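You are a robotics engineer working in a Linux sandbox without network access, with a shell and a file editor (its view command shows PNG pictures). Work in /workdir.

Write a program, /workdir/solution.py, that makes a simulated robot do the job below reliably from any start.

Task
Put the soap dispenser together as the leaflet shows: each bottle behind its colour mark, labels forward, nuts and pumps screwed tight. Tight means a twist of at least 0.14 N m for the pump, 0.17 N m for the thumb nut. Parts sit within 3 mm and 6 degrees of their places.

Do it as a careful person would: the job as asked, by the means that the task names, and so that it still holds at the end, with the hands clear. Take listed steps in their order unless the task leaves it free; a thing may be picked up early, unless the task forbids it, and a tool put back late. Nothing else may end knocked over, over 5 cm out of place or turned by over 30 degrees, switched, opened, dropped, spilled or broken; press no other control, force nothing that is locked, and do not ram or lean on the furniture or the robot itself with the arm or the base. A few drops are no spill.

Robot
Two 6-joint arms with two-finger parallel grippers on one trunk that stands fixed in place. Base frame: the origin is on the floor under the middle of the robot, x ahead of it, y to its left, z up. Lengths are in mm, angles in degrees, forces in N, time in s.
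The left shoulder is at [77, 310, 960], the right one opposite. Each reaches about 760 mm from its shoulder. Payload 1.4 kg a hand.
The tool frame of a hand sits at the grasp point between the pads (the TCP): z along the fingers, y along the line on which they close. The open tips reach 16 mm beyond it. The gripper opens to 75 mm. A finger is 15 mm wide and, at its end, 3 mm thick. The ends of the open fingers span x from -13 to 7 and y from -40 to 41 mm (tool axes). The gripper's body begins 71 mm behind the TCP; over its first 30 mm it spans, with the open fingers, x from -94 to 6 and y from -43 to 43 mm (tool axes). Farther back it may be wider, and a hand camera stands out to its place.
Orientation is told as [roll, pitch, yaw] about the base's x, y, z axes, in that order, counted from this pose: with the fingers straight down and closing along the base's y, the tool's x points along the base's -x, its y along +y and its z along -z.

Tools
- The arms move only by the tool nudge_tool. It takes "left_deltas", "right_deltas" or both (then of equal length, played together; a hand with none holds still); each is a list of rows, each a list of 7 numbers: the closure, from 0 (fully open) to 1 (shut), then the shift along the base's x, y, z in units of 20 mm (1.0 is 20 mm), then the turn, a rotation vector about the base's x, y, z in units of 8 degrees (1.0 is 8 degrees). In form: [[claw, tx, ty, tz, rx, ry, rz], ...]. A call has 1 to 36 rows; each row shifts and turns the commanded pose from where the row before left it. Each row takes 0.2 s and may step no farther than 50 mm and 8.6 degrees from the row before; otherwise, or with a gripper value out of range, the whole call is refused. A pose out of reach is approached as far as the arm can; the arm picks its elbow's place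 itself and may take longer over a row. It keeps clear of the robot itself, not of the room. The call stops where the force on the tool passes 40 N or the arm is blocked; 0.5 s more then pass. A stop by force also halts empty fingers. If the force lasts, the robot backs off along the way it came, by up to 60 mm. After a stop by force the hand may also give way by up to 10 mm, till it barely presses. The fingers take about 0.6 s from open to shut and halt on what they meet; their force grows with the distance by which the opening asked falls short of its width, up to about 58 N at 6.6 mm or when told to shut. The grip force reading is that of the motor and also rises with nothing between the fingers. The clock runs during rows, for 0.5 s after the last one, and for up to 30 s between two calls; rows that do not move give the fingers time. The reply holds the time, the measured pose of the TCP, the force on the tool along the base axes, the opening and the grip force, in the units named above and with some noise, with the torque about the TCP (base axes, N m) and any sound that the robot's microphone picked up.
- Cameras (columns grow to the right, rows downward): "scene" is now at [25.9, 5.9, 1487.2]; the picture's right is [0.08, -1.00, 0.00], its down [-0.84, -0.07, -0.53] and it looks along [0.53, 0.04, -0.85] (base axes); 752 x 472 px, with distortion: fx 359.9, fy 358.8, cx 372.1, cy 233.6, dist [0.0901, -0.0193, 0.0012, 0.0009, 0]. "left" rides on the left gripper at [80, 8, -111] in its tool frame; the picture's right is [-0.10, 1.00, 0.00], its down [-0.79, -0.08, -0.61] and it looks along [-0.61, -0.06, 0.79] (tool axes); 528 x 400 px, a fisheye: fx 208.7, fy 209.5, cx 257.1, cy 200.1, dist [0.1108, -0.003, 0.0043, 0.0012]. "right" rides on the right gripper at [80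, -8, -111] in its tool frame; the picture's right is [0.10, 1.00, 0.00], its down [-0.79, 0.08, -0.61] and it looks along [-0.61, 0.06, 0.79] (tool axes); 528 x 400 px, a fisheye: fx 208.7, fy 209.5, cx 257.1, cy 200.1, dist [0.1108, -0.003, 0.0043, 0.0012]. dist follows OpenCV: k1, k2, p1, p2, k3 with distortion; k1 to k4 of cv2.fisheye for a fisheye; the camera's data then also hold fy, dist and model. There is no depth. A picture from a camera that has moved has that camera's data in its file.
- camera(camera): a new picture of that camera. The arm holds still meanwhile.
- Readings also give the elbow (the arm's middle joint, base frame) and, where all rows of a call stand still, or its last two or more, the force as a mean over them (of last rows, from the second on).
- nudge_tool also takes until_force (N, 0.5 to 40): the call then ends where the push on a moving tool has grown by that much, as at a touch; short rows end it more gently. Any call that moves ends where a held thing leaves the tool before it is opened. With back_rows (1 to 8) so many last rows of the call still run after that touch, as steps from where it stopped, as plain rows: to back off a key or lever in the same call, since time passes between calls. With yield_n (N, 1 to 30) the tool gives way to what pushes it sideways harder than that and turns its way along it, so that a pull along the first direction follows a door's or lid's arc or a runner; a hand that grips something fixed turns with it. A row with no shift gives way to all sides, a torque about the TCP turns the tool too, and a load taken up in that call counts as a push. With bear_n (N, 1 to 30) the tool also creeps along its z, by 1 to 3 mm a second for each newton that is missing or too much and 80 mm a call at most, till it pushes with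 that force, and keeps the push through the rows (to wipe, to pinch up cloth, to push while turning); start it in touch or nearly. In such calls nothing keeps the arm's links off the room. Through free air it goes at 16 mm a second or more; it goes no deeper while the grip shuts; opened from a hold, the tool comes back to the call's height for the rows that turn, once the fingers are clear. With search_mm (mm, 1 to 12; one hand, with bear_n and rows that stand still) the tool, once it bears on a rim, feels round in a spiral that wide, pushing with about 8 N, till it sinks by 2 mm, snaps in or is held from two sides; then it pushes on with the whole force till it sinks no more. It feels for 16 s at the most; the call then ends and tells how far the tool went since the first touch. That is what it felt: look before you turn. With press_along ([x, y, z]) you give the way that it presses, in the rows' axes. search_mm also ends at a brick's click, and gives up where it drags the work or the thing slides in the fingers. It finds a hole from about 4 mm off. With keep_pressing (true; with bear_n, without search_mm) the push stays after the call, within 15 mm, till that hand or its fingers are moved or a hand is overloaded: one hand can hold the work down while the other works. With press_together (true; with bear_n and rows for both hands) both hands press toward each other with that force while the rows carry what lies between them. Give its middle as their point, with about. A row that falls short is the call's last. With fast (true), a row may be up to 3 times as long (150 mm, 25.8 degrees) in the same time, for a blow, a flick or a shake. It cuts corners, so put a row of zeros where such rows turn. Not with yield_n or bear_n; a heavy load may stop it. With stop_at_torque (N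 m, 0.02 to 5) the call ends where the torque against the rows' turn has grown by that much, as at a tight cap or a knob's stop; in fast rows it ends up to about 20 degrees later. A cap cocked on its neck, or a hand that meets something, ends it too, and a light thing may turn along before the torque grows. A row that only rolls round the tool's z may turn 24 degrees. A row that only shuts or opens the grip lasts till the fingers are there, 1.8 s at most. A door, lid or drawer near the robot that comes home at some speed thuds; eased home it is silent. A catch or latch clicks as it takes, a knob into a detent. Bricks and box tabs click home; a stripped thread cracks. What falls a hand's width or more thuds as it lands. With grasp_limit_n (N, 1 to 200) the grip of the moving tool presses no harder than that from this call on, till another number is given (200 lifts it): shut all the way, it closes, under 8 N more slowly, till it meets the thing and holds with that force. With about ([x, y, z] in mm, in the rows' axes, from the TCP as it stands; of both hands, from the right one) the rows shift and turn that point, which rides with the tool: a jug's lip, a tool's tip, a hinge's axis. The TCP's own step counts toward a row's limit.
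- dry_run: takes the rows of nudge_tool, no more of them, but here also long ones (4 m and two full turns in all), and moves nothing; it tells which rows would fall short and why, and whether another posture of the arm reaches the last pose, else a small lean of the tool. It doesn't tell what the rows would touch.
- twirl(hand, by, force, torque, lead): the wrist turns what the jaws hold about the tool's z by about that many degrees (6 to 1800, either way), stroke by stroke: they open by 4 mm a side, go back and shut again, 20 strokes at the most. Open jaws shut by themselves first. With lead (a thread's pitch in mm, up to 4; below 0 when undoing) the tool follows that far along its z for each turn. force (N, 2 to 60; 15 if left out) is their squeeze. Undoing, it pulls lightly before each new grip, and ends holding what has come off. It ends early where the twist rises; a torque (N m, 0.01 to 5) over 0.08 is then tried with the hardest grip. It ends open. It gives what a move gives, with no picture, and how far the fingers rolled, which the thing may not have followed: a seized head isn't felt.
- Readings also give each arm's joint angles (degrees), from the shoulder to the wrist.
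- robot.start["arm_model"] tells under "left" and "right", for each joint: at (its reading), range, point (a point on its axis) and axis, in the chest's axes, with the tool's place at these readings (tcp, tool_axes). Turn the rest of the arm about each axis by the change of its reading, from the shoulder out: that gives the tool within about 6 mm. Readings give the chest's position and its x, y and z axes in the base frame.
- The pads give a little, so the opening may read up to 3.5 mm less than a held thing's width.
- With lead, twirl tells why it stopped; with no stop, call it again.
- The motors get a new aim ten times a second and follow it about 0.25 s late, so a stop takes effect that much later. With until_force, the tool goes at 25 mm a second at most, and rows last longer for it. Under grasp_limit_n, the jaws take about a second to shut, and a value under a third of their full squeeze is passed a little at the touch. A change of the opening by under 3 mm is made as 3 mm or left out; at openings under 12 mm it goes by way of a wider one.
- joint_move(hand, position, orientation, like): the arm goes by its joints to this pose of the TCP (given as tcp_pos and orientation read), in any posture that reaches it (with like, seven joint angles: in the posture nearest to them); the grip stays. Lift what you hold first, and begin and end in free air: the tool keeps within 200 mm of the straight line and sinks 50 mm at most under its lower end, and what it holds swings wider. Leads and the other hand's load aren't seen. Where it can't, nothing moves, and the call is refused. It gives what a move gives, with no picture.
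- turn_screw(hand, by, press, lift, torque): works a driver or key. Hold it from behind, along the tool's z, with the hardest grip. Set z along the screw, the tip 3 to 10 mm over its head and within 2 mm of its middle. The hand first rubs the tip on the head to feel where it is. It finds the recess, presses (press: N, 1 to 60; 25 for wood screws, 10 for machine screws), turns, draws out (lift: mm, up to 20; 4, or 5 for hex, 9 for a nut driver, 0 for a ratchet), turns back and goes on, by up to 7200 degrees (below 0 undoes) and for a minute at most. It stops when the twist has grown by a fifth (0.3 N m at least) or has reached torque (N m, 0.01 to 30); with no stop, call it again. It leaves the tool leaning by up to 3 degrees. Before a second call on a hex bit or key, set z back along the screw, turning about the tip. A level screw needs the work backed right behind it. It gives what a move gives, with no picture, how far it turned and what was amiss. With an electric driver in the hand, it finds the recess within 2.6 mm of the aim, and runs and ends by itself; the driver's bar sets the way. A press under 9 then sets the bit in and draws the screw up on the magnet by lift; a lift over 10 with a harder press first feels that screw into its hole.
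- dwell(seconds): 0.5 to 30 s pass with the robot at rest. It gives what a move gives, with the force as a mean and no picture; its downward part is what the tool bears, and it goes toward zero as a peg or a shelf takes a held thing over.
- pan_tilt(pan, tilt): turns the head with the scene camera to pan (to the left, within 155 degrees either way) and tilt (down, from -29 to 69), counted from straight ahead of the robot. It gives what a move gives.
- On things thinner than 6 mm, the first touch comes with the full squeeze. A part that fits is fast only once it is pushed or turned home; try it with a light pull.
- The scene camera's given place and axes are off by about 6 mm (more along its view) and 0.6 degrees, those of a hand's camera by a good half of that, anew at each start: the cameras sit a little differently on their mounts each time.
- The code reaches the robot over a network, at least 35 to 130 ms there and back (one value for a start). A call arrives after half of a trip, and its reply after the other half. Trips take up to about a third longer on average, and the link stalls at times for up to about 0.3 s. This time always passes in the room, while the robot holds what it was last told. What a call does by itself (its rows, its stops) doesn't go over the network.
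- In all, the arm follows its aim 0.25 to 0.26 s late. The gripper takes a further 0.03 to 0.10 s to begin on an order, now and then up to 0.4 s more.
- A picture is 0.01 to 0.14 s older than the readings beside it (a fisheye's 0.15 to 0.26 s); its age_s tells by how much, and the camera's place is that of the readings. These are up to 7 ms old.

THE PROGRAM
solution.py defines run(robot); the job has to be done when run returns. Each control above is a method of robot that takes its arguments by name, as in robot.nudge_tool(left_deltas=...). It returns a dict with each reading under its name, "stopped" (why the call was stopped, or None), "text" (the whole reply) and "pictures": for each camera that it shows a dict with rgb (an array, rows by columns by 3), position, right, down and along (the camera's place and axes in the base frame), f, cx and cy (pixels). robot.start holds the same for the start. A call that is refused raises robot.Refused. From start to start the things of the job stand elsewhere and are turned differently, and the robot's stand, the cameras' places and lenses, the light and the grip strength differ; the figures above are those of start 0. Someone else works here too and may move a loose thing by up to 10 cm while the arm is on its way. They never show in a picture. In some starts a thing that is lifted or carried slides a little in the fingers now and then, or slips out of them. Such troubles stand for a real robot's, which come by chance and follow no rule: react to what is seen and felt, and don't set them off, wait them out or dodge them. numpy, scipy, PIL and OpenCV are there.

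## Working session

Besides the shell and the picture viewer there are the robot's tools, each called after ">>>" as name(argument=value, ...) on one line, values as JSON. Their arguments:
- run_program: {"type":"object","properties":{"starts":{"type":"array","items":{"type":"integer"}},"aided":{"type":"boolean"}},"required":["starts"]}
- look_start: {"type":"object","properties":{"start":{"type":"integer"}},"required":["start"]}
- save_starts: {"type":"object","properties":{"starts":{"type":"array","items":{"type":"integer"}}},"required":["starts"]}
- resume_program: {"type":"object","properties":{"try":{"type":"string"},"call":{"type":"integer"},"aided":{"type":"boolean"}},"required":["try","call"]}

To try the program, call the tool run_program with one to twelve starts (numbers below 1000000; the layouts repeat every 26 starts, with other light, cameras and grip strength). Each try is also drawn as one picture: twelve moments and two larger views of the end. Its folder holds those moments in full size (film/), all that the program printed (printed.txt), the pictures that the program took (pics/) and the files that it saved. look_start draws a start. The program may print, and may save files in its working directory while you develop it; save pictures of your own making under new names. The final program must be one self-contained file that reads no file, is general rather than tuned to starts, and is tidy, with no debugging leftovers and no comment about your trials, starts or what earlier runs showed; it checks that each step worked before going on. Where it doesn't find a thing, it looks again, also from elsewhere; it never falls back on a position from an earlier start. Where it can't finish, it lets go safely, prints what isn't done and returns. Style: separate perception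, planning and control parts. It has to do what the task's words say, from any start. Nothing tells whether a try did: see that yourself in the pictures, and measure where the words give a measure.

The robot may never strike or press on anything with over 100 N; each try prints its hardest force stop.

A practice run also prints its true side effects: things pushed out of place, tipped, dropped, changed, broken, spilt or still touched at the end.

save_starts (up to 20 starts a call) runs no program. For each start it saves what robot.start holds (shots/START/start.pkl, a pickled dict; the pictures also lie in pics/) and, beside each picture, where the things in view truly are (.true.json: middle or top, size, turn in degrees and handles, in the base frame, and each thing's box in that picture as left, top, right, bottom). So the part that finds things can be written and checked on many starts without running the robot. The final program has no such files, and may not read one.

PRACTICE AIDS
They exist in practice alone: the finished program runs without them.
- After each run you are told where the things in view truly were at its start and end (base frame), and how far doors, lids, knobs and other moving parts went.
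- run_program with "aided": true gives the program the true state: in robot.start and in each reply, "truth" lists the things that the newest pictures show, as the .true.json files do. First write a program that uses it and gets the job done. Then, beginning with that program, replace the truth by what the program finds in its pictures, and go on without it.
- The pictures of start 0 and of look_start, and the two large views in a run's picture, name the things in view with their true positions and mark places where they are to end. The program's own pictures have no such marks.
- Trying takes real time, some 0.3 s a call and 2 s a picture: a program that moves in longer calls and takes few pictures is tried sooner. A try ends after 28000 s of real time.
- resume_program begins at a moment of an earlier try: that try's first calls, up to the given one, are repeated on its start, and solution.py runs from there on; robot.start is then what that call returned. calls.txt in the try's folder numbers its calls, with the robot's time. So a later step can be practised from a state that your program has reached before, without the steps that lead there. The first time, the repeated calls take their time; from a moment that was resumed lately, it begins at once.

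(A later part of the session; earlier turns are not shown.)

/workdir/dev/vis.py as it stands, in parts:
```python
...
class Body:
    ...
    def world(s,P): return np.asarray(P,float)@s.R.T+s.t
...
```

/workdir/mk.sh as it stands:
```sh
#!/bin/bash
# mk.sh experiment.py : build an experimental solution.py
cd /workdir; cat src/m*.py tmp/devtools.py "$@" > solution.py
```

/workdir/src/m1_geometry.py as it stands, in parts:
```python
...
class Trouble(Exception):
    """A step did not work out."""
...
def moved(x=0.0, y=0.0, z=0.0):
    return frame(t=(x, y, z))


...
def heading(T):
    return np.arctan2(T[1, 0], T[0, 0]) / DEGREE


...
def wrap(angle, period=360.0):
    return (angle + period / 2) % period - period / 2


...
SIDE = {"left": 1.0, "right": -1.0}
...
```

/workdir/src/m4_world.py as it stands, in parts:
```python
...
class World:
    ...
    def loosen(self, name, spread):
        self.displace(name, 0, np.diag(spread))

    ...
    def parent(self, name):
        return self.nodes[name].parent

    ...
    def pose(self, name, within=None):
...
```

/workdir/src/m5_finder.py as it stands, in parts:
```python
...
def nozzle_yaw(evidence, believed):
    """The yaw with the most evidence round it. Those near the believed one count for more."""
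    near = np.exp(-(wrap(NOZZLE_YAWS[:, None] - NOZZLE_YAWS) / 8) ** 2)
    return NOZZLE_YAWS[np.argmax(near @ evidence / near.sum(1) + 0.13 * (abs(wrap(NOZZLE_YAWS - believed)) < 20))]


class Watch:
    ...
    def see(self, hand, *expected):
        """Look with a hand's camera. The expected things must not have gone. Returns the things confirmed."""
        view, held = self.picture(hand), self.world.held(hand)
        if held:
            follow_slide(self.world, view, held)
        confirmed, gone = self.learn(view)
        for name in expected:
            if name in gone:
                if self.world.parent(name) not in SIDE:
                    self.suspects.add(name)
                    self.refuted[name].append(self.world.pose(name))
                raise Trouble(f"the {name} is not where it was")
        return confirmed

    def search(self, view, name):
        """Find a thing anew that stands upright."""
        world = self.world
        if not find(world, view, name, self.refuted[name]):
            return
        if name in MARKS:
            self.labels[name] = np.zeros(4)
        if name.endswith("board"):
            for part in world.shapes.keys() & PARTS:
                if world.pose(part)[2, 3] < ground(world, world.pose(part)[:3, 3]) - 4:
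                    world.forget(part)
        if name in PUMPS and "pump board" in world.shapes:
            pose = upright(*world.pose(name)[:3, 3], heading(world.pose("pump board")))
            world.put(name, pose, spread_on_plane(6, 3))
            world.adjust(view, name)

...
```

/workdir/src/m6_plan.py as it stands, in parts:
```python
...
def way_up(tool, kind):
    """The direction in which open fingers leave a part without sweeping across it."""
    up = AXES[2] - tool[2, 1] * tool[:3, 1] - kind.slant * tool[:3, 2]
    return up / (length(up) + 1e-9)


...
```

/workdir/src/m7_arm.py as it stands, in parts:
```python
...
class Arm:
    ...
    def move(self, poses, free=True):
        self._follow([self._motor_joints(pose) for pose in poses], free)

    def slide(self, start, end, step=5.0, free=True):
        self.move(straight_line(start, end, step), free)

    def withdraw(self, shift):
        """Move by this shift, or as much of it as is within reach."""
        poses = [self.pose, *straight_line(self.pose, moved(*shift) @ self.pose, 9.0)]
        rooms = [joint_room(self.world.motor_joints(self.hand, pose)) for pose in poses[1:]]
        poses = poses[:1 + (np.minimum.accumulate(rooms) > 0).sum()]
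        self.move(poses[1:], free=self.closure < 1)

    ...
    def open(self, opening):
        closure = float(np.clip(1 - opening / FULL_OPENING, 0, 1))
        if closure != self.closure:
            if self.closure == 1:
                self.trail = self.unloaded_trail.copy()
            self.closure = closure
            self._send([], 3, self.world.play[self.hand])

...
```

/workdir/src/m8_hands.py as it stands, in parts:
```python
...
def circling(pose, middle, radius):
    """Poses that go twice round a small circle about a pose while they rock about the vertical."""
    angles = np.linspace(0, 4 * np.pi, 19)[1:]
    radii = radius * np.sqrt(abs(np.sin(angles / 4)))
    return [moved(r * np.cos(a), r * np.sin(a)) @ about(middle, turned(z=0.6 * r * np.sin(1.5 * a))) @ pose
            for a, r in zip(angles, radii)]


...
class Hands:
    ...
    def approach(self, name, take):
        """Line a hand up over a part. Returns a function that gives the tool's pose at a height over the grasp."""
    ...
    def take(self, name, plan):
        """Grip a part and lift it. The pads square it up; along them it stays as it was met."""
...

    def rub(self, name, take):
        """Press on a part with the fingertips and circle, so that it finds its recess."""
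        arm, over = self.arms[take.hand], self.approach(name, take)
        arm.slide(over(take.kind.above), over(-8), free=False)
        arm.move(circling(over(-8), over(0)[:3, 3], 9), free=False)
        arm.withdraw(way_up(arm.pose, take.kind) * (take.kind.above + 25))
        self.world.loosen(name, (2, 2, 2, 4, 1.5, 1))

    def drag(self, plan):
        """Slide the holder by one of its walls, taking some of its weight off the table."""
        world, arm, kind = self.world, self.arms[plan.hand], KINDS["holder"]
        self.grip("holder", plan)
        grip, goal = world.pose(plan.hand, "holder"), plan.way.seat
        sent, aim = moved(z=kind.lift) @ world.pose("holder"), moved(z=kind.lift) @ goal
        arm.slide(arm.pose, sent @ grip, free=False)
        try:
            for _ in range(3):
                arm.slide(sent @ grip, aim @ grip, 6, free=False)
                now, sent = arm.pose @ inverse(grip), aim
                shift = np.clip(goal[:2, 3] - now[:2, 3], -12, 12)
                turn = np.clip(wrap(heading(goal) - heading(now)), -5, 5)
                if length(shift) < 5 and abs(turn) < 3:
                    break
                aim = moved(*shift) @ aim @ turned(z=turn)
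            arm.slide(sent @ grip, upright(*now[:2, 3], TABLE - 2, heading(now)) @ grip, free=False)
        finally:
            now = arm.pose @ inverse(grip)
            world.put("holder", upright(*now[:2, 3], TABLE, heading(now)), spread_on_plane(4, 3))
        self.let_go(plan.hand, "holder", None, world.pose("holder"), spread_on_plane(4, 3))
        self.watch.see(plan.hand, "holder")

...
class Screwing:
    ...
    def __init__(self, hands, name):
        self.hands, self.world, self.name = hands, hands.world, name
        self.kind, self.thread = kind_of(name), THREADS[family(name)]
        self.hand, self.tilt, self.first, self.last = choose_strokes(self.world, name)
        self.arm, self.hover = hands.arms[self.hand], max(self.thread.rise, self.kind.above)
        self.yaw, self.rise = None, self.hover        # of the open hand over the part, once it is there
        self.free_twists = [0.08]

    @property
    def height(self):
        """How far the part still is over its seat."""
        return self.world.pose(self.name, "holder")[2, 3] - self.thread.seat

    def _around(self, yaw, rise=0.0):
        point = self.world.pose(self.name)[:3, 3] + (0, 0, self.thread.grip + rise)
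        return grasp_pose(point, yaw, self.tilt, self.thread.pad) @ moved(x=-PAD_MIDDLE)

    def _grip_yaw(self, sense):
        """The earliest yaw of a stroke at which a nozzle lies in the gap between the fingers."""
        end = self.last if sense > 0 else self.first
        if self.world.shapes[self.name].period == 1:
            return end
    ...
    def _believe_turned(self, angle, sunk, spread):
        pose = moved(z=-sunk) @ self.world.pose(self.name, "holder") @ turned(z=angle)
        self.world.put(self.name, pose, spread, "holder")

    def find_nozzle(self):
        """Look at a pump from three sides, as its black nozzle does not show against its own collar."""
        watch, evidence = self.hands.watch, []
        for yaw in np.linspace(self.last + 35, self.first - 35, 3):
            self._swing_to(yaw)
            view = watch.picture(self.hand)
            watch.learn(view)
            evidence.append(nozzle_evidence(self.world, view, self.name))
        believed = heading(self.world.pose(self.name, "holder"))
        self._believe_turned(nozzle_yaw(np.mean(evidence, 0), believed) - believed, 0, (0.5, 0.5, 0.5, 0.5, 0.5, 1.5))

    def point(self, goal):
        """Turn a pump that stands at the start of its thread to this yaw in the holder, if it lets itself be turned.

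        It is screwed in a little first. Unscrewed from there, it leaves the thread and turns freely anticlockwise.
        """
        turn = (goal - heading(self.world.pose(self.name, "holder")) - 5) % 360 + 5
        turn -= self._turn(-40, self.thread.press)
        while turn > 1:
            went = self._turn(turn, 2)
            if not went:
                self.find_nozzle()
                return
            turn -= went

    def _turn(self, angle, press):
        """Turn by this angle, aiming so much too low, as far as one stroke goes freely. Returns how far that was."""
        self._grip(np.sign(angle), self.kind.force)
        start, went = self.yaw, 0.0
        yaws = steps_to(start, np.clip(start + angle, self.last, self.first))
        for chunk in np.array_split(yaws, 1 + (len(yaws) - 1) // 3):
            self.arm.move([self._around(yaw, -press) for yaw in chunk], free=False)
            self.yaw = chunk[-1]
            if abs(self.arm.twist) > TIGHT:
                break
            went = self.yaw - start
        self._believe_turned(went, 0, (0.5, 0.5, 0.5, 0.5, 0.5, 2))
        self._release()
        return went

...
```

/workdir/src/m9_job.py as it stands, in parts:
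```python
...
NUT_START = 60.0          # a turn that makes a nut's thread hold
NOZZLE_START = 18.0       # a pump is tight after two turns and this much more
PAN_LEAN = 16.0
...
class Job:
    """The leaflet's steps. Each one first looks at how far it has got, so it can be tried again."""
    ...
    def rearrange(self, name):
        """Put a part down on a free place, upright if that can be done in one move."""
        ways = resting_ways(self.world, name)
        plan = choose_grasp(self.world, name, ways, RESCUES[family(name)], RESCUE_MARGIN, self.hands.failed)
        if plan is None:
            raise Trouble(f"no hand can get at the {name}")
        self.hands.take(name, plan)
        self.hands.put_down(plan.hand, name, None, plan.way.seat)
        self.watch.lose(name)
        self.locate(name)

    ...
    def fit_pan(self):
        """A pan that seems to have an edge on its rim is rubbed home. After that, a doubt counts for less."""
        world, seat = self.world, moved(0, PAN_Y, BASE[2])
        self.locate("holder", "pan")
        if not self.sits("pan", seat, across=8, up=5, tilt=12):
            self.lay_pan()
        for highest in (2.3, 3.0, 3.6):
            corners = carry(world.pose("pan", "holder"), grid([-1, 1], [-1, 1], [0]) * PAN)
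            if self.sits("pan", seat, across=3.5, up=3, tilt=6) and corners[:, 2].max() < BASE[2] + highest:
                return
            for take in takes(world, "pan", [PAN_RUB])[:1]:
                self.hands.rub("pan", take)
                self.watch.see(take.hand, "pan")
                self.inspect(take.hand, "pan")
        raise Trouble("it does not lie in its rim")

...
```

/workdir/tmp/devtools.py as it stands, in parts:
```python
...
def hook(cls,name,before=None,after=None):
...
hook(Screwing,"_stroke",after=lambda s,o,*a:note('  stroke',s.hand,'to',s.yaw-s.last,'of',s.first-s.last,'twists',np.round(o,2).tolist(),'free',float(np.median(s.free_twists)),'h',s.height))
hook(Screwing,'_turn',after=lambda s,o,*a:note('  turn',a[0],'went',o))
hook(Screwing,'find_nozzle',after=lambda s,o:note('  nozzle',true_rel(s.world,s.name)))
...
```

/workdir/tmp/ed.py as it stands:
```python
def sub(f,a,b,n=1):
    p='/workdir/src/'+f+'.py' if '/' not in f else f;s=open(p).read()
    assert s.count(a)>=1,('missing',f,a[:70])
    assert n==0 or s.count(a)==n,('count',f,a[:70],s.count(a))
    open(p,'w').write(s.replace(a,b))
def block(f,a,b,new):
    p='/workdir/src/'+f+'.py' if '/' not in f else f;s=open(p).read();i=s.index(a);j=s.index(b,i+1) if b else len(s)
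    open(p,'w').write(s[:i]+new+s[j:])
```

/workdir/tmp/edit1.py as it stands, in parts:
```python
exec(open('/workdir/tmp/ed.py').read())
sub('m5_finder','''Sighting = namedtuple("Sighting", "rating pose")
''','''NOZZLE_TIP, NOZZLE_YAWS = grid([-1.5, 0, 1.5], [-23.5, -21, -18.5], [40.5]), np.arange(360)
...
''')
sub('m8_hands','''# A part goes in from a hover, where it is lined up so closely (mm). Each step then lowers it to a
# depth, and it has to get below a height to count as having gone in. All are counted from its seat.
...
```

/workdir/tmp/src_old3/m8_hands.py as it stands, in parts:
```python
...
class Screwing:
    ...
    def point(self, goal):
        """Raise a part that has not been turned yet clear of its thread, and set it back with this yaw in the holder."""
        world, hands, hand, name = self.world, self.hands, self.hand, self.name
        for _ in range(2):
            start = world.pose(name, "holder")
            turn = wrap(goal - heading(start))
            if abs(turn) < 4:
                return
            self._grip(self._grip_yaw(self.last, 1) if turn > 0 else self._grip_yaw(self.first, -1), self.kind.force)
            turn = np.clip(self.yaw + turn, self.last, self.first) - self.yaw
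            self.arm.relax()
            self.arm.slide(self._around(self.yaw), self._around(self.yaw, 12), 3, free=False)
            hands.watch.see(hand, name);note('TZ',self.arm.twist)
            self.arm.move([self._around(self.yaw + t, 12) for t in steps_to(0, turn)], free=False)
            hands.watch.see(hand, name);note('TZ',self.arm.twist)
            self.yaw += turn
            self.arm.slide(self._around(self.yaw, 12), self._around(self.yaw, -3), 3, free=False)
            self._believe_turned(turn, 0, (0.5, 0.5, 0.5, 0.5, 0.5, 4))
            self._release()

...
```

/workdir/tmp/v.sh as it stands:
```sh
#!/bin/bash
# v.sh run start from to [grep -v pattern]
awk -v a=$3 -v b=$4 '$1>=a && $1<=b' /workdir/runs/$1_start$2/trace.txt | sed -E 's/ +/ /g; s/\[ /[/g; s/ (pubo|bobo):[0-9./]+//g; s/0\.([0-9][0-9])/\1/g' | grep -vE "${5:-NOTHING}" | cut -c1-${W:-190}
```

```bash
cd /workdir && cp -r src tmp/src_old9 && cat > tmp/edit45.py <<'E'
exec(open('/workdir/tmp/ed.py').read())
sub('m8_hands','''        believed = heading(self.world.pose(self.name, "holder"))
        self._believe_turned(nozzle_yaw(np.mean(evidence, 0), believed) - believed, 0, (0.5, 0.5, 0.5, 0.5, 0.5, 1.5))
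''','''        off = wrap(nozzle_yaw(np.mean(evidence, 0), self.turn) - self.turn)
        self._believe_turned(off / 2 if abs(off) < 9 else off, 0, (0.5, 0.5, 0.5, 0.5, 0.5, 2))
''')
sub('m8_hands','''    def _around(self, yaw, rise=0.0):''','''    @property
    def turn(self):
        """The part's yaw in the holder."""
        return heading(self.world.pose(self.name, "holder"))

    def _around(self, yaw, rise=0.0):''')
block('m8_hands','        turn = (goal - heading(self.world.pose(self.name, "holder")) - 5)','    def _turn(self','''        for _ in range(2):
            left = (goal - self.turn - 5) % 360 + 5
            left -= self._turn_by(-40, self.thread.press)
            while left > 1:
                went = self._turn_by(left, 2)
                if not went:
                    self.find_nozzle()
                    return
                left -= went
            if abs(wrap(goal - self.turn)) < 4.5:
                return

''')
sub('m8_hands','def _turn(self','def _turn_by(self')
sub('/workdir/tmp/devtools.py',"hook(Screwing,'_turn',","hook(Screwing,'_turn_by',")
sub('m9_job','NOZZLE_START = 18.0 ','NOZZLE_START = 17.0 ')
block('m8_hands','    def rub(self','    def drag(','''    def rub(self, name, take, shift):
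        """Press on a part with the fingertips and circle while dragging it by a shift, so that it finds its recess."""
        arm, over = self.arms[take.hand], self.approach(name, take)
        arm.slide(over(take.kind.above), over(-8), free=False)
        poses = circling(over(-8), over(0)[:3, 3], 7)
        shares = np.sin(np.linspace(0.2, 2.6, len(poses)))
        arm.move([moved(*share * shift) @ pose for share, pose in zip(shares, poses)], free=False)
        arm.withdraw(way_up(arm.pose, take.kind) * (take.kind.above + 25))
        self.world.loosen(name, (3, 3, 2, 4, 1.5, 1))

''')
sub('m9_job','''                self.hands.rub("pan", take)
''','''                shift = np.clip(6 * (seat - world.pose("pan", "holder"))[:3, 3], (-12, -17, 0), (12, 12, 0))
                self.hands.rub("pan", take, world.pose("holder")[:3, :3] @ shift)
''')
sub('m5_finder','''                if self.world.parent(name) not in SIDE:
                    self.suspects.add(name)
                    self.refuted[name].append(self.world.pose(name))
''','''                if self.world.parent(name) not in SIDE:
                    self.refute(name)
''')
sub('m5_finder','''    def search(self, view, name):''','''    def refute(self, name):
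        """Have the next survey search for a thing anew, and rather in another place."""
        self.suspects.add(name)
        self.refuted[name].append(self.world.pose(name))

    def search(self, view, name):''')
sub('m9_job','''        if plan is None:
            raise Trouble(f"no hand can get at the {name}")''','''        if plan is None:
            self.watch.refute(name)
            raise Trouble(f"no hand can get at the {name}")''')
E
python3 tmp/edit45.py
cat > tmp/e26.py <<'E'
TRIES=2
_steps=Job.steps
Job.steps=lambda s:_steps(s)[:2]+[("put the drip pan in",s.fit_pan),("put the drip pan in",s.fit_pan)][:1]+_steps(s)[-1:]
_run=run
def run(robot):
    global PAN_SLIDES
    k=int(abs(robot.start['pictures']['scene']['cx'])*1000)%4
    print('case',k)
    PAN_SLIDES=[((3.0,-5,-4,-6),(3.0,12,-4,-6),(-1.0,8,-4,-5),(-0.5,4,-4,-5)),
                ((3.0,-5,-4,-6),(3.0,12,-4,-6),(-1.0,8,-4,-5),(-0.5,4,-2,-5)),
                ((3.0,-5,-4,-6),(0,0,0,8),(0,0,6,8),(0,0,6,-2)),
                ((3.0,-5,-4,-6),(0,5,1,8),(0,5,1,8),(0,5,3,-2))][k]
    _run(robot)
E
./mk.sh tmp/e26.py; cat tmp/q11_0.txt | wc -l; W=170 tmp/v.sh 043 114 0 400 'see|  pl|  ho' | grep -B12 -A6 TROUBLE | cut -c1-150 | head -90
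```

```text
4
 138 365 plate on right T(-1.0 20.4 128 y0 t1) err(1.2 1.8 -2.4 y-0 l1) grip [0.4 0. 14.3 0. -175.5 -0.3] 
 139 369 slide miss [1.3 1.5 18.9] [1.9 -1.2 -0.1] F [-3.4 -5.5 -3.8]
 139 369 line_up right plate 1.2 plate holder
 140 371 settle miss [0.1 0.9 1.7] [0.4 0. 0. ]
 141 374 settle miss [0.7 -0.9 -1.7] [-0.1 0. -0.1]
 142 377 settle miss [-0.4 -0.9 1.2] [0.2 0.2 0.1]
 143 377 plate on right T(-1.2 21.3 134 y0 t1) err(0.4 1.4 -0.3 y0 l1) grip [0.5 -0. 14.2 -0. -175.4 0.2] 
 144 381 settle miss [-0.8 0.8 -2. ] [-0.2 0. 0.1]
 145 383 settle miss [0.4 -0.2 0.1] [-0.2 0. -0.1]
 146 383 plate on right T(0.0 20.6 133 y0 t1) err(-0.0 1.2 -0.1 y-0 l0) grip [0.4 0. 14.3 0. -175.4 0.5] 
 147 387 slide miss [0.8 -2. -1.6] [-0.5 0.5 -0.2] F [2.2 3.2 3.9]
 148 387 plate on right T(-1.0 20.4 120 y-1 t8) err(-0.3 0.7 -1.5 y1 l7) grip [0.1 0.1 14.6 0. 176.7 -0.9] 
 148 387 TROUBLE in feed a pose is out of the right arm's reach
 148 387 clear
 148 387 put_back right plate
 148 387 lift right plate
 151 393 put_down right plate
 151 393 travel right
 152 399 line_up right plate 3
--
 176 456 line_up right plate 1.2 plate holder
 177 460 settle miss [0. -0.7 -4.8] [-0.2 0.3 -0.3]
 178 462 settle miss [0.1 -1.2 -0.7] [-0.2 0.2 -0.2]
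 179 465 settle miss [0. 0.1 -1.4] [-0.1 0. 0.1]
 180 465 plate on right T(-1.0 20.4 132 y0 t1) err(0.9 1.3 -0.4 y0 l1) grip [0.7 -0. 13.5 0. -176. -0.3] 
 181 469 settle miss [0.1 0.4 -0. ] [0.2 -0. -0.2]
 182 469 plate on right T(0.0 20.6 133 y-1 t0) err(0.3 1.4 -0.3 y1 l0) grip [0.7 -0. 13.6 0.1 -176.2 -0.3] 
 183 472 slide miss [1.3 -2.3 8.1] [0.1 -0.2 -0.4] F [3.8 5.9 0.6]
 184 472 plate on right T(-1.9 20.1 128 y-1 t1) err(0.3 0.9 -0.2 y1 l0) grip [0.6 -0. 13.4 0.1 -176.5 -0.3] 
 186 478 plate on right T(-1.0 20.4 115 y0 t5) err(-0.0 1.1 -1.4 y0 l5) grip [0.5 0. 14. -0.2 178.4 0.3] 
 187 482 slide miss [0.3 0.5 10.7] [1. -0.2 0.1] F [0.8 -0.2 -1.5]
 188 482 plate on right T(-1.0 20.4 115 y0 t3) err(0.8 1.3 -0.4 y0 l3) grip [0.4 0. 14.2 -0.2 176.7 0.1] 
 188 482 TROUBLE in feed a pose is out of the right arm's reach
 188 482 clear
 188 482 put_back right plate
 188 482 lift right plate
 190 486 STOP nudge_tool stopped in row 3 (right hand): the arm was blocked; the commanded pose is now the measured one
 190 486 TROUBLE in lift the right arm was stopped: stopped in row 3 (right hand): the arm was blocked; the commanded pose is now the measured one
 190 486 set_down right plate
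 192 489 let_go right plate
 196 494 JOINTMOVE
 198 497 JOINTMOVE
 201 508 plate on None T(0.5 22.8 105 y0 t0) err(-1.0 2.1 3.4 y1 l1) 
 201 508 lose plate
```

>>> run_program(starts=[115,125,102,103,104,106,107,108], aided=true)

```text
start 115: the program ran to its end; ended at 240 s after 82 calls; force stops 0; side effects: none; picture: runs/044_start115/film.png
truly, at the start (base frame, mm): dispenser holder middle [484.0, 7.0, 798.0], turned -76.0 degrees; shampoo refill bottle middle [509.0, 284.0, 806.0], turned -88.0 degrees; conditioner refill bottle middle [460.0, 392.0, 806.0], turned -88.0 degrees; body wash refill bottle middle [422.0, 272.0, 806.0], turned 117.0 degrees; lock plate middle [363.0, -198.0, 763.0], turned -4.0 degrees; drip pan middle [310.0, 246.0, 757.0], turned 125.0 degrees; pump middle [508.0, -203.0, 813.0], turned -94.0 degrees; pump middle [504.0, -273.0, 813.0], turned -94.0 degrees; pump middle [499.0, -343.0, 813.0], turned -94.0 degrees; thumb nut middle [291.0, -303.0, 756.0], turned -94.0 degrees; thumb nut middle [371.0, -309.0, 756.0], turned -94.0 degrees; note block middle [258.0, 535.0, 780.0], turned -86.0 degrees; bottle board middle [402.0, 335.0, 744.0], turned -88.0 degrees; green caddy middle [435.0, 580.0, 772.0], turned -90.0 degrees; steel cup middle [258.0, 630.0, 777.0], turned -90.0 degrees; pump board middle [394.0, -265.0, 780.0], turned -94.0 degrees
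truly, at the end (base frame, mm): dispenser holder middle [303.0, 28.0, 798.0], turned -88.0 degrees; shampoo refill bottle middle [509.0, 284.0, 806.0], turned -88.0 degrees; conditioner refill bottle middle [460.0, 392.0, 806.0], turned -88.0 degrees; body wash refill bottle middle [422.0, 272.0, 806.0], turned 117.0 degrees; lock plate middle [363.0, -198.0, 763.0], turned -4.0 degrees; drip pan middle [269.0, 26.0, 760.0], turned 92.0 degrees; pump middle [508.0, -203.0, 813.0], turned -94.0 degrees; pump middle [504.0, -273.0, 813.0], turned -94.0 degrees; pump middle [499.0, -343.0, 813.0], turned -94.0 degrees; thumb nut middle [291.0, -303.0, 756.0], turned -94.0 degrees; thumb nut middle [371.0, -309.0, 756.0], turned -94.0 degrees; note block middle [258.0, 535.0, 780.0], turned -86.0 degrees; steel cup middle [258.0, 630.0, 777.0], turned -90.0 degrees; green caddy middle [435.0, 580.0, 772.0], turned -90.0 degrees; bottle board middle [402.0, 335.0, 744.0], turned -88.0 degrees; pump board middle [394.0, -265.0, 780.0], turned -94.0 degrees
case 0
The dispenser is put together.

start 125: the program ran to its end; ended at 223 s after 75 calls; force stops 0; side effects: none; picture: runs/044_start125/film.png
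truly, at the start (base frame, mm): dispenser holder middle [351.0, 127.0, 798.0], turned -22.0 degrees; shampoo refill bottle middle [435.0, 312.0, 806.0], turned -88.0 degrees; conditioner refill bottle middle [386.0, 420.0, 806.0], turned -88.0 degrees; body wash refill bottle middle [331.0, 308.0, 806.0], turned -88.0 degrees; lock plate middle [322.0, -110.0, 763.0], turned -3.0 degrees; drip pan middle [260.0, 436.0, 757.0], turned 39.0 degrees; pump middle [468.0, -114.0, 813.0], turned -93.0 degrees; pump middle [464.0, -184.0, 813.0], turned -93.0 degrees; pump middle [459.0, -254.0, 813.0], turned -93.0 degrees; thumb nut middle [252.0, -216.0, 756.0], turned -93.0 degrees; thumb nut middle [373.0, -240.0, 756.0], turned -106.0 degrees; pump board middle [354.0, -177.0, 780.0], turned -93.0 degrees; bottle board middle [328.0, 363.0, 744.0], turned -88.0 degrees; leaflet middle [669.0, 104.0, 873.0], turned -89.0 degrees
truly, at the end (base frame, mm): dispenser holder middle [356.0, 92.0, 798.0], turned -22.0 degrees; shampoo refill bottle middle [435.0, 312.0, 806.0], turned -88.0 degrees; conditioner refill bottle middle [386.0, 420.0, 806.0], turned -88.0 degrees; body wash refill bottle middle [331.0, 308.0, 806.0], turned -88.0 degrees; lock plate middle [322.0, -110.0, 763.0], turned -3.0 degrees; drip pan middle [344.0, 61.0, 760.0], turned -22.0 degrees; pump middle [468.0, -114.0, 813.0], turned -93.0 degrees; pump middle [464.0, -184.0, 813.0], turned -93.0 degrees; pump middle [459.0, -254.0, 813.0], turned -93.0 degrees; thumb nut middle [252.0, -216.0, 756.0], turned -93.0 degrees; thumb nut middle [373.0, -240.0, 756.0], turned -106.0 degrees; note block middle [208.0, 585.0, 780.0], turned -86.0 degrees; steel cup middle [208.0, 680.0, 777.0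], turned -90.0 degrees; green caddy middle [385.0, 630.0, 772.0], turned -90.0 degrees; bottle board middle [328.0, 363.0, 744.0], turned -88.0 degrees
case 0
The dispenser is put together.

start 102: the program ran to its end; ended at 200 s after 75 calls; force stops 0; side effects: none; picture: runs/044_start102/film.png
truly, at the start (base frame, mm): dispenser holder middle [495.0, 57.0, 798.0], turned 98.0 degrees; shampoo refill bottle middle [602.0, 280.0, 806.0], turned -93.0 degrees; conditioner refill bottle middle [562.0, 351.0, 806.0], turned -116.0 degrees; body wash refill bottle middle [497.0, 285.0, 806.0], turned -93.0 degrees; lock plate middle [471.0, -169.0, 763.0], turned -1.0 degrees; drip pan middle [423.0, 377.0, 757.0], turned 89.0 degrees; pump middle [617.0, -167.0, 813.0], turned -91.0 degrees; pump middle [615.0, -237.0, 813.0], turned -91.0 degrees; pump middle [614.0, -307.0, 813.0], turned -91.0 degrees; thumb nut middle [405.0, -277.0, 756.0], turned -91.0 degrees; thumb nut middle [470.0, -289.0, 756.0], turned 155.0 degrees; note block middle [358.0, 585.0, 780.0], turned -86.0 degrees; bottle board middle [500.0, 340.0, 744.0], turned -93.0 degrees; steel cup middle [358.0, 680.0, 777.0], turned -90.0 degrees; green caddy middle [535.0, 630.0, 772.0], turned -90.0 degrees
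truly, at the end (base frame, mm): dispenser holder middle [408.0, 88.0, 798.0], turned 98.0 degrees; shampoo refill bottle middle [602.0, 280.0, 806.0], turned -93.0 degrees; conditioner refill bottle middle [562.0, 351.0, 806.0], turned -116.0 degrees; body wash refill bottle middle [497.0, 285.0, 806.0], turned -93.0 degrees; lock plate middle [471.0, -169.0, 763.0], turned -1.0 degrees; drip pan middle [442.0, 94.0, 760.0], turned -82.0 degrees; pump middle [617.0, -167.0, 813.0], turned -91.0 degrees; pump middle [615.0, -237.0, 813.0], turned -91.0 degrees; pump middle [614.0, -307.0, 813.0], turned -91.0 degrees; thumb nut middle [405.0, -277.0, 756.0], turned -91.0 degrees; thumb nut middle [470.0, -289.0, 756.0], turned 155.0 degrees; note block middle [358.0, 585.0, 780.0], turned -86.0 degrees; steel cup middle [358.0, 680.0, 777.0], turned -90.0 degrees; green caddy middle [535.0, 630.0, 772.0], turned -90.0 degrees; bottle board middle [500.0, 340.0, 744.0], turned -93.0 degrees
case 0
The dispenser is put together.

start 103: the program ran to its end; ended at 222 s after 78 calls; force stops 0; side effects: none; picture: runs/044_start103/film.png
truly, at the start (base frame, mm): dispenser holder middle [392.0, 163.0, 798.0], turned 29.0 degrees; shampoo refill bottle middle [492.0, 377.0, 806.0], turned -97.0 degrees; conditioner refill bottle middle [464.0, 470.0, 806.0], turned 176.0 degrees; body wash refill bottle middle [384.0, 408.0, 806.0], turned 63.0 degrees; lock plate middle [375.0, -58.0, 763.0], turned -3.0 degrees; drip pan middle [294.0, 516.0, 757.0], turned -83.0 degrees; pump middle [521.0, -61.0, 813.0], turned -93.0 degrees; pump middle [517.0, -131.0, 813.0], turned -93.0 degrees; pump middle [514.0, -201.0, 813.0], turned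 -93.0 degrees; thumb nut middle [306.0, -165.0, 756.0], turned -93.0 degrees; thumb nut middle [386.0, -169.0, 756.0], turned -93.0 degrees; bottle board middle [394.0, 444.0, 744.0], turned -97.0 degrees; pump board middle [408.0, -125.0, 780.0], turned -93.0 degrees
truly, at the end (base frame, mm): dispenser holder middle [337.0, 100.0, 798.0], turned 6.0 degrees; shampoo refill bottle middle [492.0, 377.0, 806.0], turned -97.0 degrees; conditioner refill bottle middle [464.0, 470.0, 806.0], turned 176.0 degrees; body wash refill bottle middle [384.0, 408.0, 806.0], turned 63.0 degrees; lock plate middle [375.0, -58.0, 763.0], turned -3.0 degrees; drip pan middle [342.0, 66.0, 760.0], turned -174.0 degrees; pump middle [521.0, -61.0, 813.0], turned -93.0 degrees; pump middle [517.0, -131.0, 813.0], turned -93.0 degrees; pump middle [514.0, -201.0, 813.0], turned -93.0 degrees; thumb nut middle [306.0, -165.0, 756.0], turned -93.0 degrees; thumb nut middle [386.0, -169.0, 756.0], turned -93.0 degrees; note block middle [258.0, 685.0, 780.0], turned -86.0 degrees; steel cup middle [258.0, 780.0, 777.0], turned -90.0 degrees; bottle board middle [394.0, 444.0, 744.0], turned -97.0 degrees; green caddy middle [435.0, 730.0, 772.0], turned -90.0 degrees
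case 0
The dispenser is put together.

start 104: the program ran to its end; ended at 213 s after 74 calls; force stops 0; side effects: none; picture: runs/044_start104/film.png
truly, at the start (base frame, mm): dispenser holder middle [467.0, 77.0, 798.0], turned -64.0 degrees; shampoo refill bottle middle [546.0, 324.0, 806.0], turned -30.0 degrees; conditioner refill bottle middle [487.0, 420.0, 806.0], turned -119.0 degrees; body wash refill bottle middle [456.0, 303.0, 806.0], turned -143.0 degrees; lock plate middle [414.0, -154.0, 763.0], turned 6.0 degrees; drip pan middle [357.0, 403.0, 757.0], turned -83.0 degrees; pump middle [558.0, -134.0, 813.0], turned -84.0 degrees; pump middle [565.0, -204.0, 813.0], turned -84.0 degrees; pump middle [572.0, -274.0, 813.0], turned -84.0 degrees; thumb nut middle [373.0, -269.0, 756.0], turned -166.0 degrees; thumb nut middle [473.0, -277.0, 756.0], turned -61.0 degrees; bottle board middle [449.0, 390.0, 744.0], turned -83.0 degrees; pump board middle [456.0, -215.0, 780.0], turned -84.0 degrees
truly, at the end (base frame, mm): dispenser holder middle [365.0, 75.0, 798.0], turned -76.0 degrees; shampoo refill bottle middle [546.0, 324.0, 806.0], turned -30.0 degrees; conditioner refill bottle middle [487.0, 420.0, 806.0], turned -119.0 degrees; body wash refill bottle middle [456.0, 303.0, 806.0], turned -143.0 degrees; lock plate middle [414.0, -154.0, 763.0], turned 6.0 degrees; drip pan middle [332.0, 66.0, 760.0], turned -76.0 degrees; pump middle [558.0, -134.0, 813.0], turned -84.0 degrees; pump middle [565.0, -204.0, 813.0], turned -84.0 degrees; pump middle [572.0, -274.0, 813.0], turned -84.0 degrees; thumb nut middle [373.0, -269.0, 756.0], turned -166.0 degrees; thumb nut middle [473.0, -277.0, 756.0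], turned -61.0 degrees; note block middle [308.0, 585.0, 780.0], turned -86.0 degrees; steel cup middle [308.0, 680.0, 777.0], turned -90.0 degrees; green caddy middle [485.0, 630.0, 772.0], turned -90.0 degrees; bottle board middle [449.0, 390.0, 744.0], turned -83.0 degrees
case 0
The dispenser is put together.

start 106: the program ran to its end; ended at 196 s after 68 calls; force stops 0; side effects: none; picture: runs/044_start106/film.png
truly, at the start (base frame, mm): dispenser holder middle [488.0, 132.0, 798.0], turned -49.0 degrees; shampoo refill bottle middle [555.0, 378.0, 806.0], turned -90.0 degrees; conditioner refill bottle middle [510.0, 488.0, 806.0], turned -90.0 degrees; body wash refill bottle middle [450.0, 378.0, 806.0], turned -90.0 degrees; lock plate middle [403.0, -86.0, 763.0], turned 2.0 degrees; drip pan middle [341.0, 449.0, 757.0], turned -52.0 degrees; pump middle [549.0, -77.0, 813.0], turned -88.0 degrees; pump middle [551.0, -147.0, 813.0], turned -88.0 degrees; pump middle [553.0, -217.0, 813.0], turned -88.0 degrees; thumb nut middle [342.0, -198.0, 756.0], turned -88.0 degrees; thumb nut middle [448.0, -180.0, 756.0], turned -81.0 degrees; note block middle [308.0, 635.0, 780.0], turned -86.0 degrees; bottle board middle [450.0, 433.0, 744.0], turned -90.0 degrees; steel cup middle [308.0, 730.0, 777.0], turned -90.0 degrees; green caddy middle [485.0, 680.0, 772.0], turned -90.0 degrees; pump board middle [441.0, -150.0, 780.0], turned -88.0 degrees
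truly, at the end (base frame, mm): dispenser holder middle [390.0, 59.0, 798.0], turned -1.0 degrees; shampoo refill bottle middle [555.0, 378.0, 806.0], turned -90.0 degrees; conditioner refill bottle middle [510.0, 488.0, 806.0], turned -90.0 degrees; body wash refill bottle middle [450.0, 378.0, 806.0], turned -90.0 degrees; lock plate middle [403.0, -86.0, 763.0], turned 2.0 degrees; drip pan middle [390.0, 25.0, 760.0], turned 179.0 degrees; pump middle [549.0, -77.0, 813.0], turned -88.0 degrees; pump middle [551.0, -147.0, 813.0], turned -88.0 degrees; pump middle [553.0, -217.0, 813.0], turned -88.0 degrees; thumb nut middle [342.0, -198.0, 756.0], turned -88.0 degrees; thumb nut middle [448.0, -180.0, 756.0], turned -81.0 degrees; note block middle [308.0, 635.0, 780.0], turned -86.0 degrees; steel cup middle [308.0, 730.0, 777.0], turned -90.0 degrees; bottle board middle [450.0, 433.0, 744.0], turned -90.0 degrees; green caddy middle [485.0, 680.0, 772.0], turned -90.0 degrees
case 0
The dispenser is put together.

start 107: the program ran to its end; ended at 220 s after 75 calls; force stops 0; side effects: none; picture: runs/044_start107/film.png
truly, at the start (base frame, mm): dispenser holder middle [370.0, 115.0, 798.0], turned 10.0 degrees; shampoo refill bottle middle [492.0, 391.0, 806.0], turned -98.0 degrees; conditioner refill bottle middle [463.0, 507.0, 806.0], turned -98.0 degrees; body wash refill bottle middle [388.0, 406.0, 806.0], turned -98.0 degrees; lock plate middle [375.0, -52.0, 763.0], turned -6.0 degrees; drip pan middle [302.0, 558.0, 757.0], turned -25.0 degrees; pump middle [520.0, -62.0, 813.0], turned -96.0 degrees; pump middle [513.0, -131.0, 813.0], turned -96.0 degrees; pump middle [506.0, -201.0, 813.0], turned -96.0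 degrees; thumb nut middle [319.0, -176.0, 756.0], turned 133.0 degrees; thumb nut middle [431.0, -182.0, 756.0], turned -138.0 degrees; pump board middle [404.0, -120.0, 780.0], turned -96.0 degrees; bottle board middle [396.0, 461.0, 744.0], turned -98.0 degrees; leaflet middle [696.0, 216.0, 873.0], turned -92.0 degrees
truly, at the end (base frame, mm): dispenser holder middle [348.0, 90.0, 798.0], turned 5.0 degrees; shampoo refill bottle middle [492.0, 391.0, 806.0], turned -98.0 degrees; conditioner refill bottle middle [463.0, 507.0, 806.0], turned -98.0 degrees; body wash refill bottle middle [388.0, 406.0, 806.0], turned -98.0 degrees; lock plate middle [375.0, -52.0, 763.0], turned -6.0 degrees; drip pan middle [351.0, 56.0, 760.0], turned 5.0 degrees; pump middle [520.0, -62.0, 813.0], turned -96.0 degrees; pump middle [513.0, -131.0, 813.0], turned -96.0 degrees; pump middle [506.0, -201.0, 813.0], turned -96.0 degrees; thumb nut middle [319.0, -176.0, 756.0], turned 133.0 degrees; thumb nut middle [431.0, -182.0, 756.0], turned -138.0 degrees; note block middle [258.0, 685.0, 780.0], turned -86.0 degrees; steel cup middle [258.0, 780.0, 777.0], turned -90.0 degrees; bottle board middle [396.0, 461.0, 744.0], turned -98.0 degrees; green caddy middle [435.0, 730.0, 772.0], turned -90.0 degrees
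case 0
The dispenser is put together.

start 108: the program ran to its end; ended at 180 s after 63 calls; force stops 0; side effects: none; picture: runs/044_start108/film.png
truly, at the start (base frame, mm): dispenser holder middle [488.0, 77.0, 798.0], turned 103.0 degrees; shampoo refill bottle middle [554.0, 325.0, 806.0], turned -91.0 degrees; conditioner refill bottle middle [512.0, 436.0, 806.0], turned -91.0 degrees; body wash refill bottle middle [449.0, 327.0, 806.0], turned -91.0 degrees; lock plate middle [429.0, -131.0, 763.0], turned -2.0 degrees; drip pan middle [341.0, 308.0, 757.0], turned -125.0 degrees; pump middle [575.0, -131.0, 813.0], turned -92.0 degrees; pump middle [572.0, -201.0, 813.0], turned -92.0 degrees; pump middle [570.0, -271.0, 813.0], turned -92.0 degrees; thumb nut middle [361.0, -239.0, 756.0], turned -92.0 degrees; thumb nut middle [459.0, -224.0, 756.0], turned -137.0 degrees; note block middle [308.0, 585.0, 780.0], turned -86.0 degrees; bottle board middle [451.0, 382.0, 744.0], turned -91.0 degrees; steel cup middle [308.0, 680.0, 777.0], turned -90.0 degrees; pump board middle [463.0, -197.0, 780.0], turned -92.0 degrees; green caddy middle [485.0, 630.0, 772.0], turned -90.0 degrees
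truly, at the end (base frame, mm): dispenser holder middle [403.0, 78.0, 798.0], turned 103.0 degrees; shampoo refill bottle middle [554.0, 325.0, 806.0], turned -91.0 degrees; conditioner refill bottle middle [512.0, 436.0, 806.0], turned -91.0 degrees; body wash refill bottle middle [449.0, 327.0, 806.0], turned -91.0 degrees; lock plate middle [429.0, -131.0, 763.0], turned -2.0 degrees; drip pan middle [436.0, 86.0, 760.0], turned 103.0 degrees; pump middle [575.0, -131.0, 813.0], turned -92.0 degrees; pump middle [572.0, -201.0, 813.0], turned -92.0 degrees; pump middle [570.0, -271.0, 813.0], turned -92.0 degrees; thumb nut middle [361.0, -239.0, 756.0], turned -92.0 degrees; thumb nut middle [459.0, -224.0, 756.0], turned -137.0 degrees; note block middle [308.0, 585.0, 780.0], turned -86.0 degrees; steel cup middle [308.0, 680.0, 777.0], turned -90.0 degrees; green caddy middle [485.0, 630.0, 772.0], turned -90.0 degrees; bottle board middle [451.0, 382.0, 744.0], turned -91.0 degrees
case 0
The dispenser is put together.
```

```bash
cd /workdir; for f in runs/044*/trace.txt; do echo "== $f"; grep -B1 -E "rub pan|== done put the drip|== FAILED put the drip" $f | grep -E "pan on|FAILED" | cut -c1-100 ; done; cat tmp/q11_0.txt | wc -l;  W=170 tmp/v.sh 043 114 120 149 'see|  ho' | cut -c1-150; W=170 tmp/v.sh 043 124 137 300 'see|  ho' | grep -B9 -A3 TROUBLE | cut -c1-190
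```

```text
== runs/044_start102/trace.txt
  60   159       pan on holder T(0.5 -32.4 23 y-179 t6) err(0.5 -0.4 -0.9 y0 l2)  
  72   190       pan on holder T(1.2 -34.5 20 y-180 t0) err(0.2 -1.3 0.4 y1 l1)  
== runs/044_start103/trace.txt
  63   179       pan on holder T(0.8 -30.3 23 y-180 t6) err(-0.7 0.3 -0.9 y-0 l7)  
  75   212       pan on holder T(1.4 -34.3 20 y-180 t0) err(-0.4 -0.1 -0.5 y0 l1)  
== runs/044_start104/trace.txt
  59   170       pan on holder T(0.7 -30.1 23 y-1 t6) err(-0.5 0.4 -1.1 y0 l3)  
  71   203       pan on holder T(0.7 -34.2 20 y0 t0) err(-0.6 0.9 0.1 y-2 l0)  
== runs/044_start106/trace.txt
  65   185       pan on holder T(0.6 -34.0 20 y-180 t0) err(0.1 -0.1 -0.2 y0 l2)  
== runs/044_start107/trace.txt
  59   174       pan on holder T(-0.6 -30.1 23 y0 t6) err(-0.1 -1.0 -1.0 y-0 l5)  
  72   210       pan on holder T(0.0 -34.1 20 y0 t0) err(-0.3 0.1 -0.1 y-0 l0)  
== runs/044_start108/trace.txt
  60   170       pan on holder T(0.4 -34.0 20 y0 t0) err(-0.5 -0.1 -0.3 y0 l0)  
== runs/044_start115/trace.txt
  64   181       pan on holder T(-0.0 -30.0 23 y179 t6) err(0.6 -0.6 -1.3 y1 l7)  
  79   228       pan on holder T(0.8 -34.0 20 y-180 t0) err(-0.0 -0.1 -1.0 y-0 l2)  
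== runs/044_start125/trace.txt
  59   176       pan on holder T(-1.0 -29.5 23 y0 t6) err(0.6 -1.7 -1.5 y0 l2)  
  72   213       pan on holder T(0.5 -33.2 20 y0 t0) err(0.5 -1.9 -0.1 y1 l1)  
8
 120 323 opening 41.6
 120 323 lift right plate
 124 327 plate on right T(-177.8 -84.5 56 y-70 t1) err(1.2 0.9 -0.1 y-0 l1) grip [0.7 -0. 14.4 -0.1 -175.2 0.3] 
 124 327 bring right plate
 124 327 travel right
 126 335 plate on right T(-3.6 22.8 142 y0 t1) err(0.9 0.9 -1.8 y0 l1) grip [0.7 -0. 14.5 -0. -175.1 0.5] 
 126 335 feed right plate
 126 335 line_up right plate 1.2 plate holder
 127 339 settle miss [-0.5 -0.8 -4.9] [-0.3 0.2 -0.2]
 128 342 settle miss [-0. -1.1 -0.4] [-0.3 0.3 -0.2]
 129 344 settle miss [0.1 0.3 -2. ] [-0.2 0. 0.1]
 130 344 plate on right T(-0.7 19.4 132 y0 t1) err(0.8 2.2 -0.6 y0 l0) grip [0.6 -0. 14.6 -0. -175.2 0.3] 
 131 347 slide miss [0.3 -0.8 5.6] [0. 0. -0.2] F [3.2 5.2 8.1]
 132 347 plate on right T(-1.0 20.4 128 y0 t0) err(0.2 1.2 -1.5 y-0 l0) grip [0.5 -0. 14.4 0. -175.5 -0. ] 
 134 353 plate on right T(-1.0 20.4 128 y0 t1) err(0.2 1.3 -2.1 y-0 l1) grip [0.5 0. 14.4 -0. -175.5 -0.2] 
 136 359 plate on right T(-1.0 20.4 128 y0 t1) err(0.9 2.2 -2.0 y-0 l1) grip [0.5 0. 14.4 -0. -175.5 -0.3] 
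 138 365 plate on right T(-1.0 20.4 128 y0 t1) err(1.2 1.8 -2.4 y-0 l1) grip [0.4 0. 14.3 0. -175.5 -0.3] 
 139 369 slide miss [1.3 1.5 18.9] [1.9 -1.2 -0.1] F [-3.4 -5.5 -3.8]
 139 369 line_up right plate 1.2 plate holder
 140 371 settle miss [0.1 0.9 1.7] [0.4 0. 0. ]
 141 374 settle miss [0.7 -0.9 -1.7] [-0.1 0. -0.1]
 142 377 settle miss [-0.4 -0.9 1.2] [0.2 0.2 0.1]
 143 377 plate on right T(-1.2 21.3 134 y0 t1) err(0.4 1.4 -0.3 y0 l1) grip [0.5 -0. 14.2 -0. -175.4 0.2] 
 144 381 settle miss [-0.8 0.8 -2. ] [-0.2 0. 0.1]
 145 383 settle miss [0.4 -0.2 0.1] [-0.2 0. -0.1]
 146 383 plate on right T(0.0 20.6 133 y0 t1) err(-0.0 1.2 -0.1 y-0 l0) grip [0.4 0. 14.3 0. -175.4 0.5] 
 147 387 slide miss [0.8 -2. -1.6] [-0.5 0.5 -0.2] F [2.2 3.2 3.9]
 148 387 plate on right T(-1.0 20.4 120 y-1 t8) err(-0.3 0.7 -1.5 y1 l7) grip [0.1 0.1 14.6 0. 176.7 -0.9] 
 148 387 TROUBLE in feed a pose is out of the right arm's reach
 148 387 clear
 148 387 put_back right plate
 148 387 lift right plate
 154 393 settle miss [0.2 -0.1 1.4] [-0. 0.1 -0.1]
 155 393 first nut on right T(-108.8 22.5 128 y77 t1) err(0.0 -0.7 0.6 y-0 l0) grip [-0. -0. 19.6 -127.2 127.2 -0.8] 
 156 397 settle miss [-0.3 0.8 -0.1] [0.2 0.2 0.2]
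 157 400 settle miss [0.3 -0.6 -0.3] [0.1 -0.2 -0.2]
 158 400 first nut on right T(-108.8 22.5 127 y77 t1) err(0.2 -0.7 0.3 y-0 l0) grip [-0.1 -0. 19.5 -127.1 127.1 -0.9] 
 159 403 slide miss [0.5 -1.8 11.4] [-0.1 -0. -0.3] F [0. 1.8 8.4]
 160 403 first nut on right T(-109.8 22.4 124 y77 t0) err(0.4 -0.6 0.9 y-0 l0) grip [-0.2 -0. 19.6 -126.9 126.9 -1.3] 
 162 410 first nut on right T(-110.8 21.3 124 y87 t12) err(1.1 -0.4 -1.3 y0 l11) grip [-2. -0.1 20.1 -120.3 121.1 -14.4] 
 162 410 leave_on_thread right first nut -1 60.0
 162 410 TROUBLE in leave_on_thread a pose is out of the right arm's reach
 162 410 clear
 162 410 put_back right first nut
 162 410 lift right first nut
--
 268 703 stroke left to 0.0 of 240.0 twists [02, 0.0, -04] free 07 h 1.87
 271 706 first nut on holder T(-107.8 22.5 115 y-66 t0) err(0.1 -1.4 1.4 y-0 l0) 
 272 714 shut_on left first nut 32.0
 273 716 opening 23.7
 276 726 stroke left to 0.0 of 240.0 twists [03, -02, 28] free 07 h 1.4
 279 729 first nut on holder T(-107.8 22.5 114 y84 t0) err(0.0 -1.4 1.9 y-0 l0) 
 280 738 shut_on left first nut 32.0
 281 740 opening 23.7
 282 744 STOP nudge_tool stopped in row 15 (left hand): the held thing left the tool; the commanded pose is now the measured one
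 282 744 TROUBLE in _stroke the left arm was stopped: stopped in row 15 (left hand): the held thing left the tool; the commanded pose is now the measured one
 282 744 clear
 288 758 first nut on holder T(-107.8 22.5 114 y72 t0) err(0.0 -1.4 1.9 y-0 l0) 
 288 758 first nut on holder T(-107.8 22.5 114 y72 t0) err(0.0 -1.3 1.8 y-0 l0) 
```

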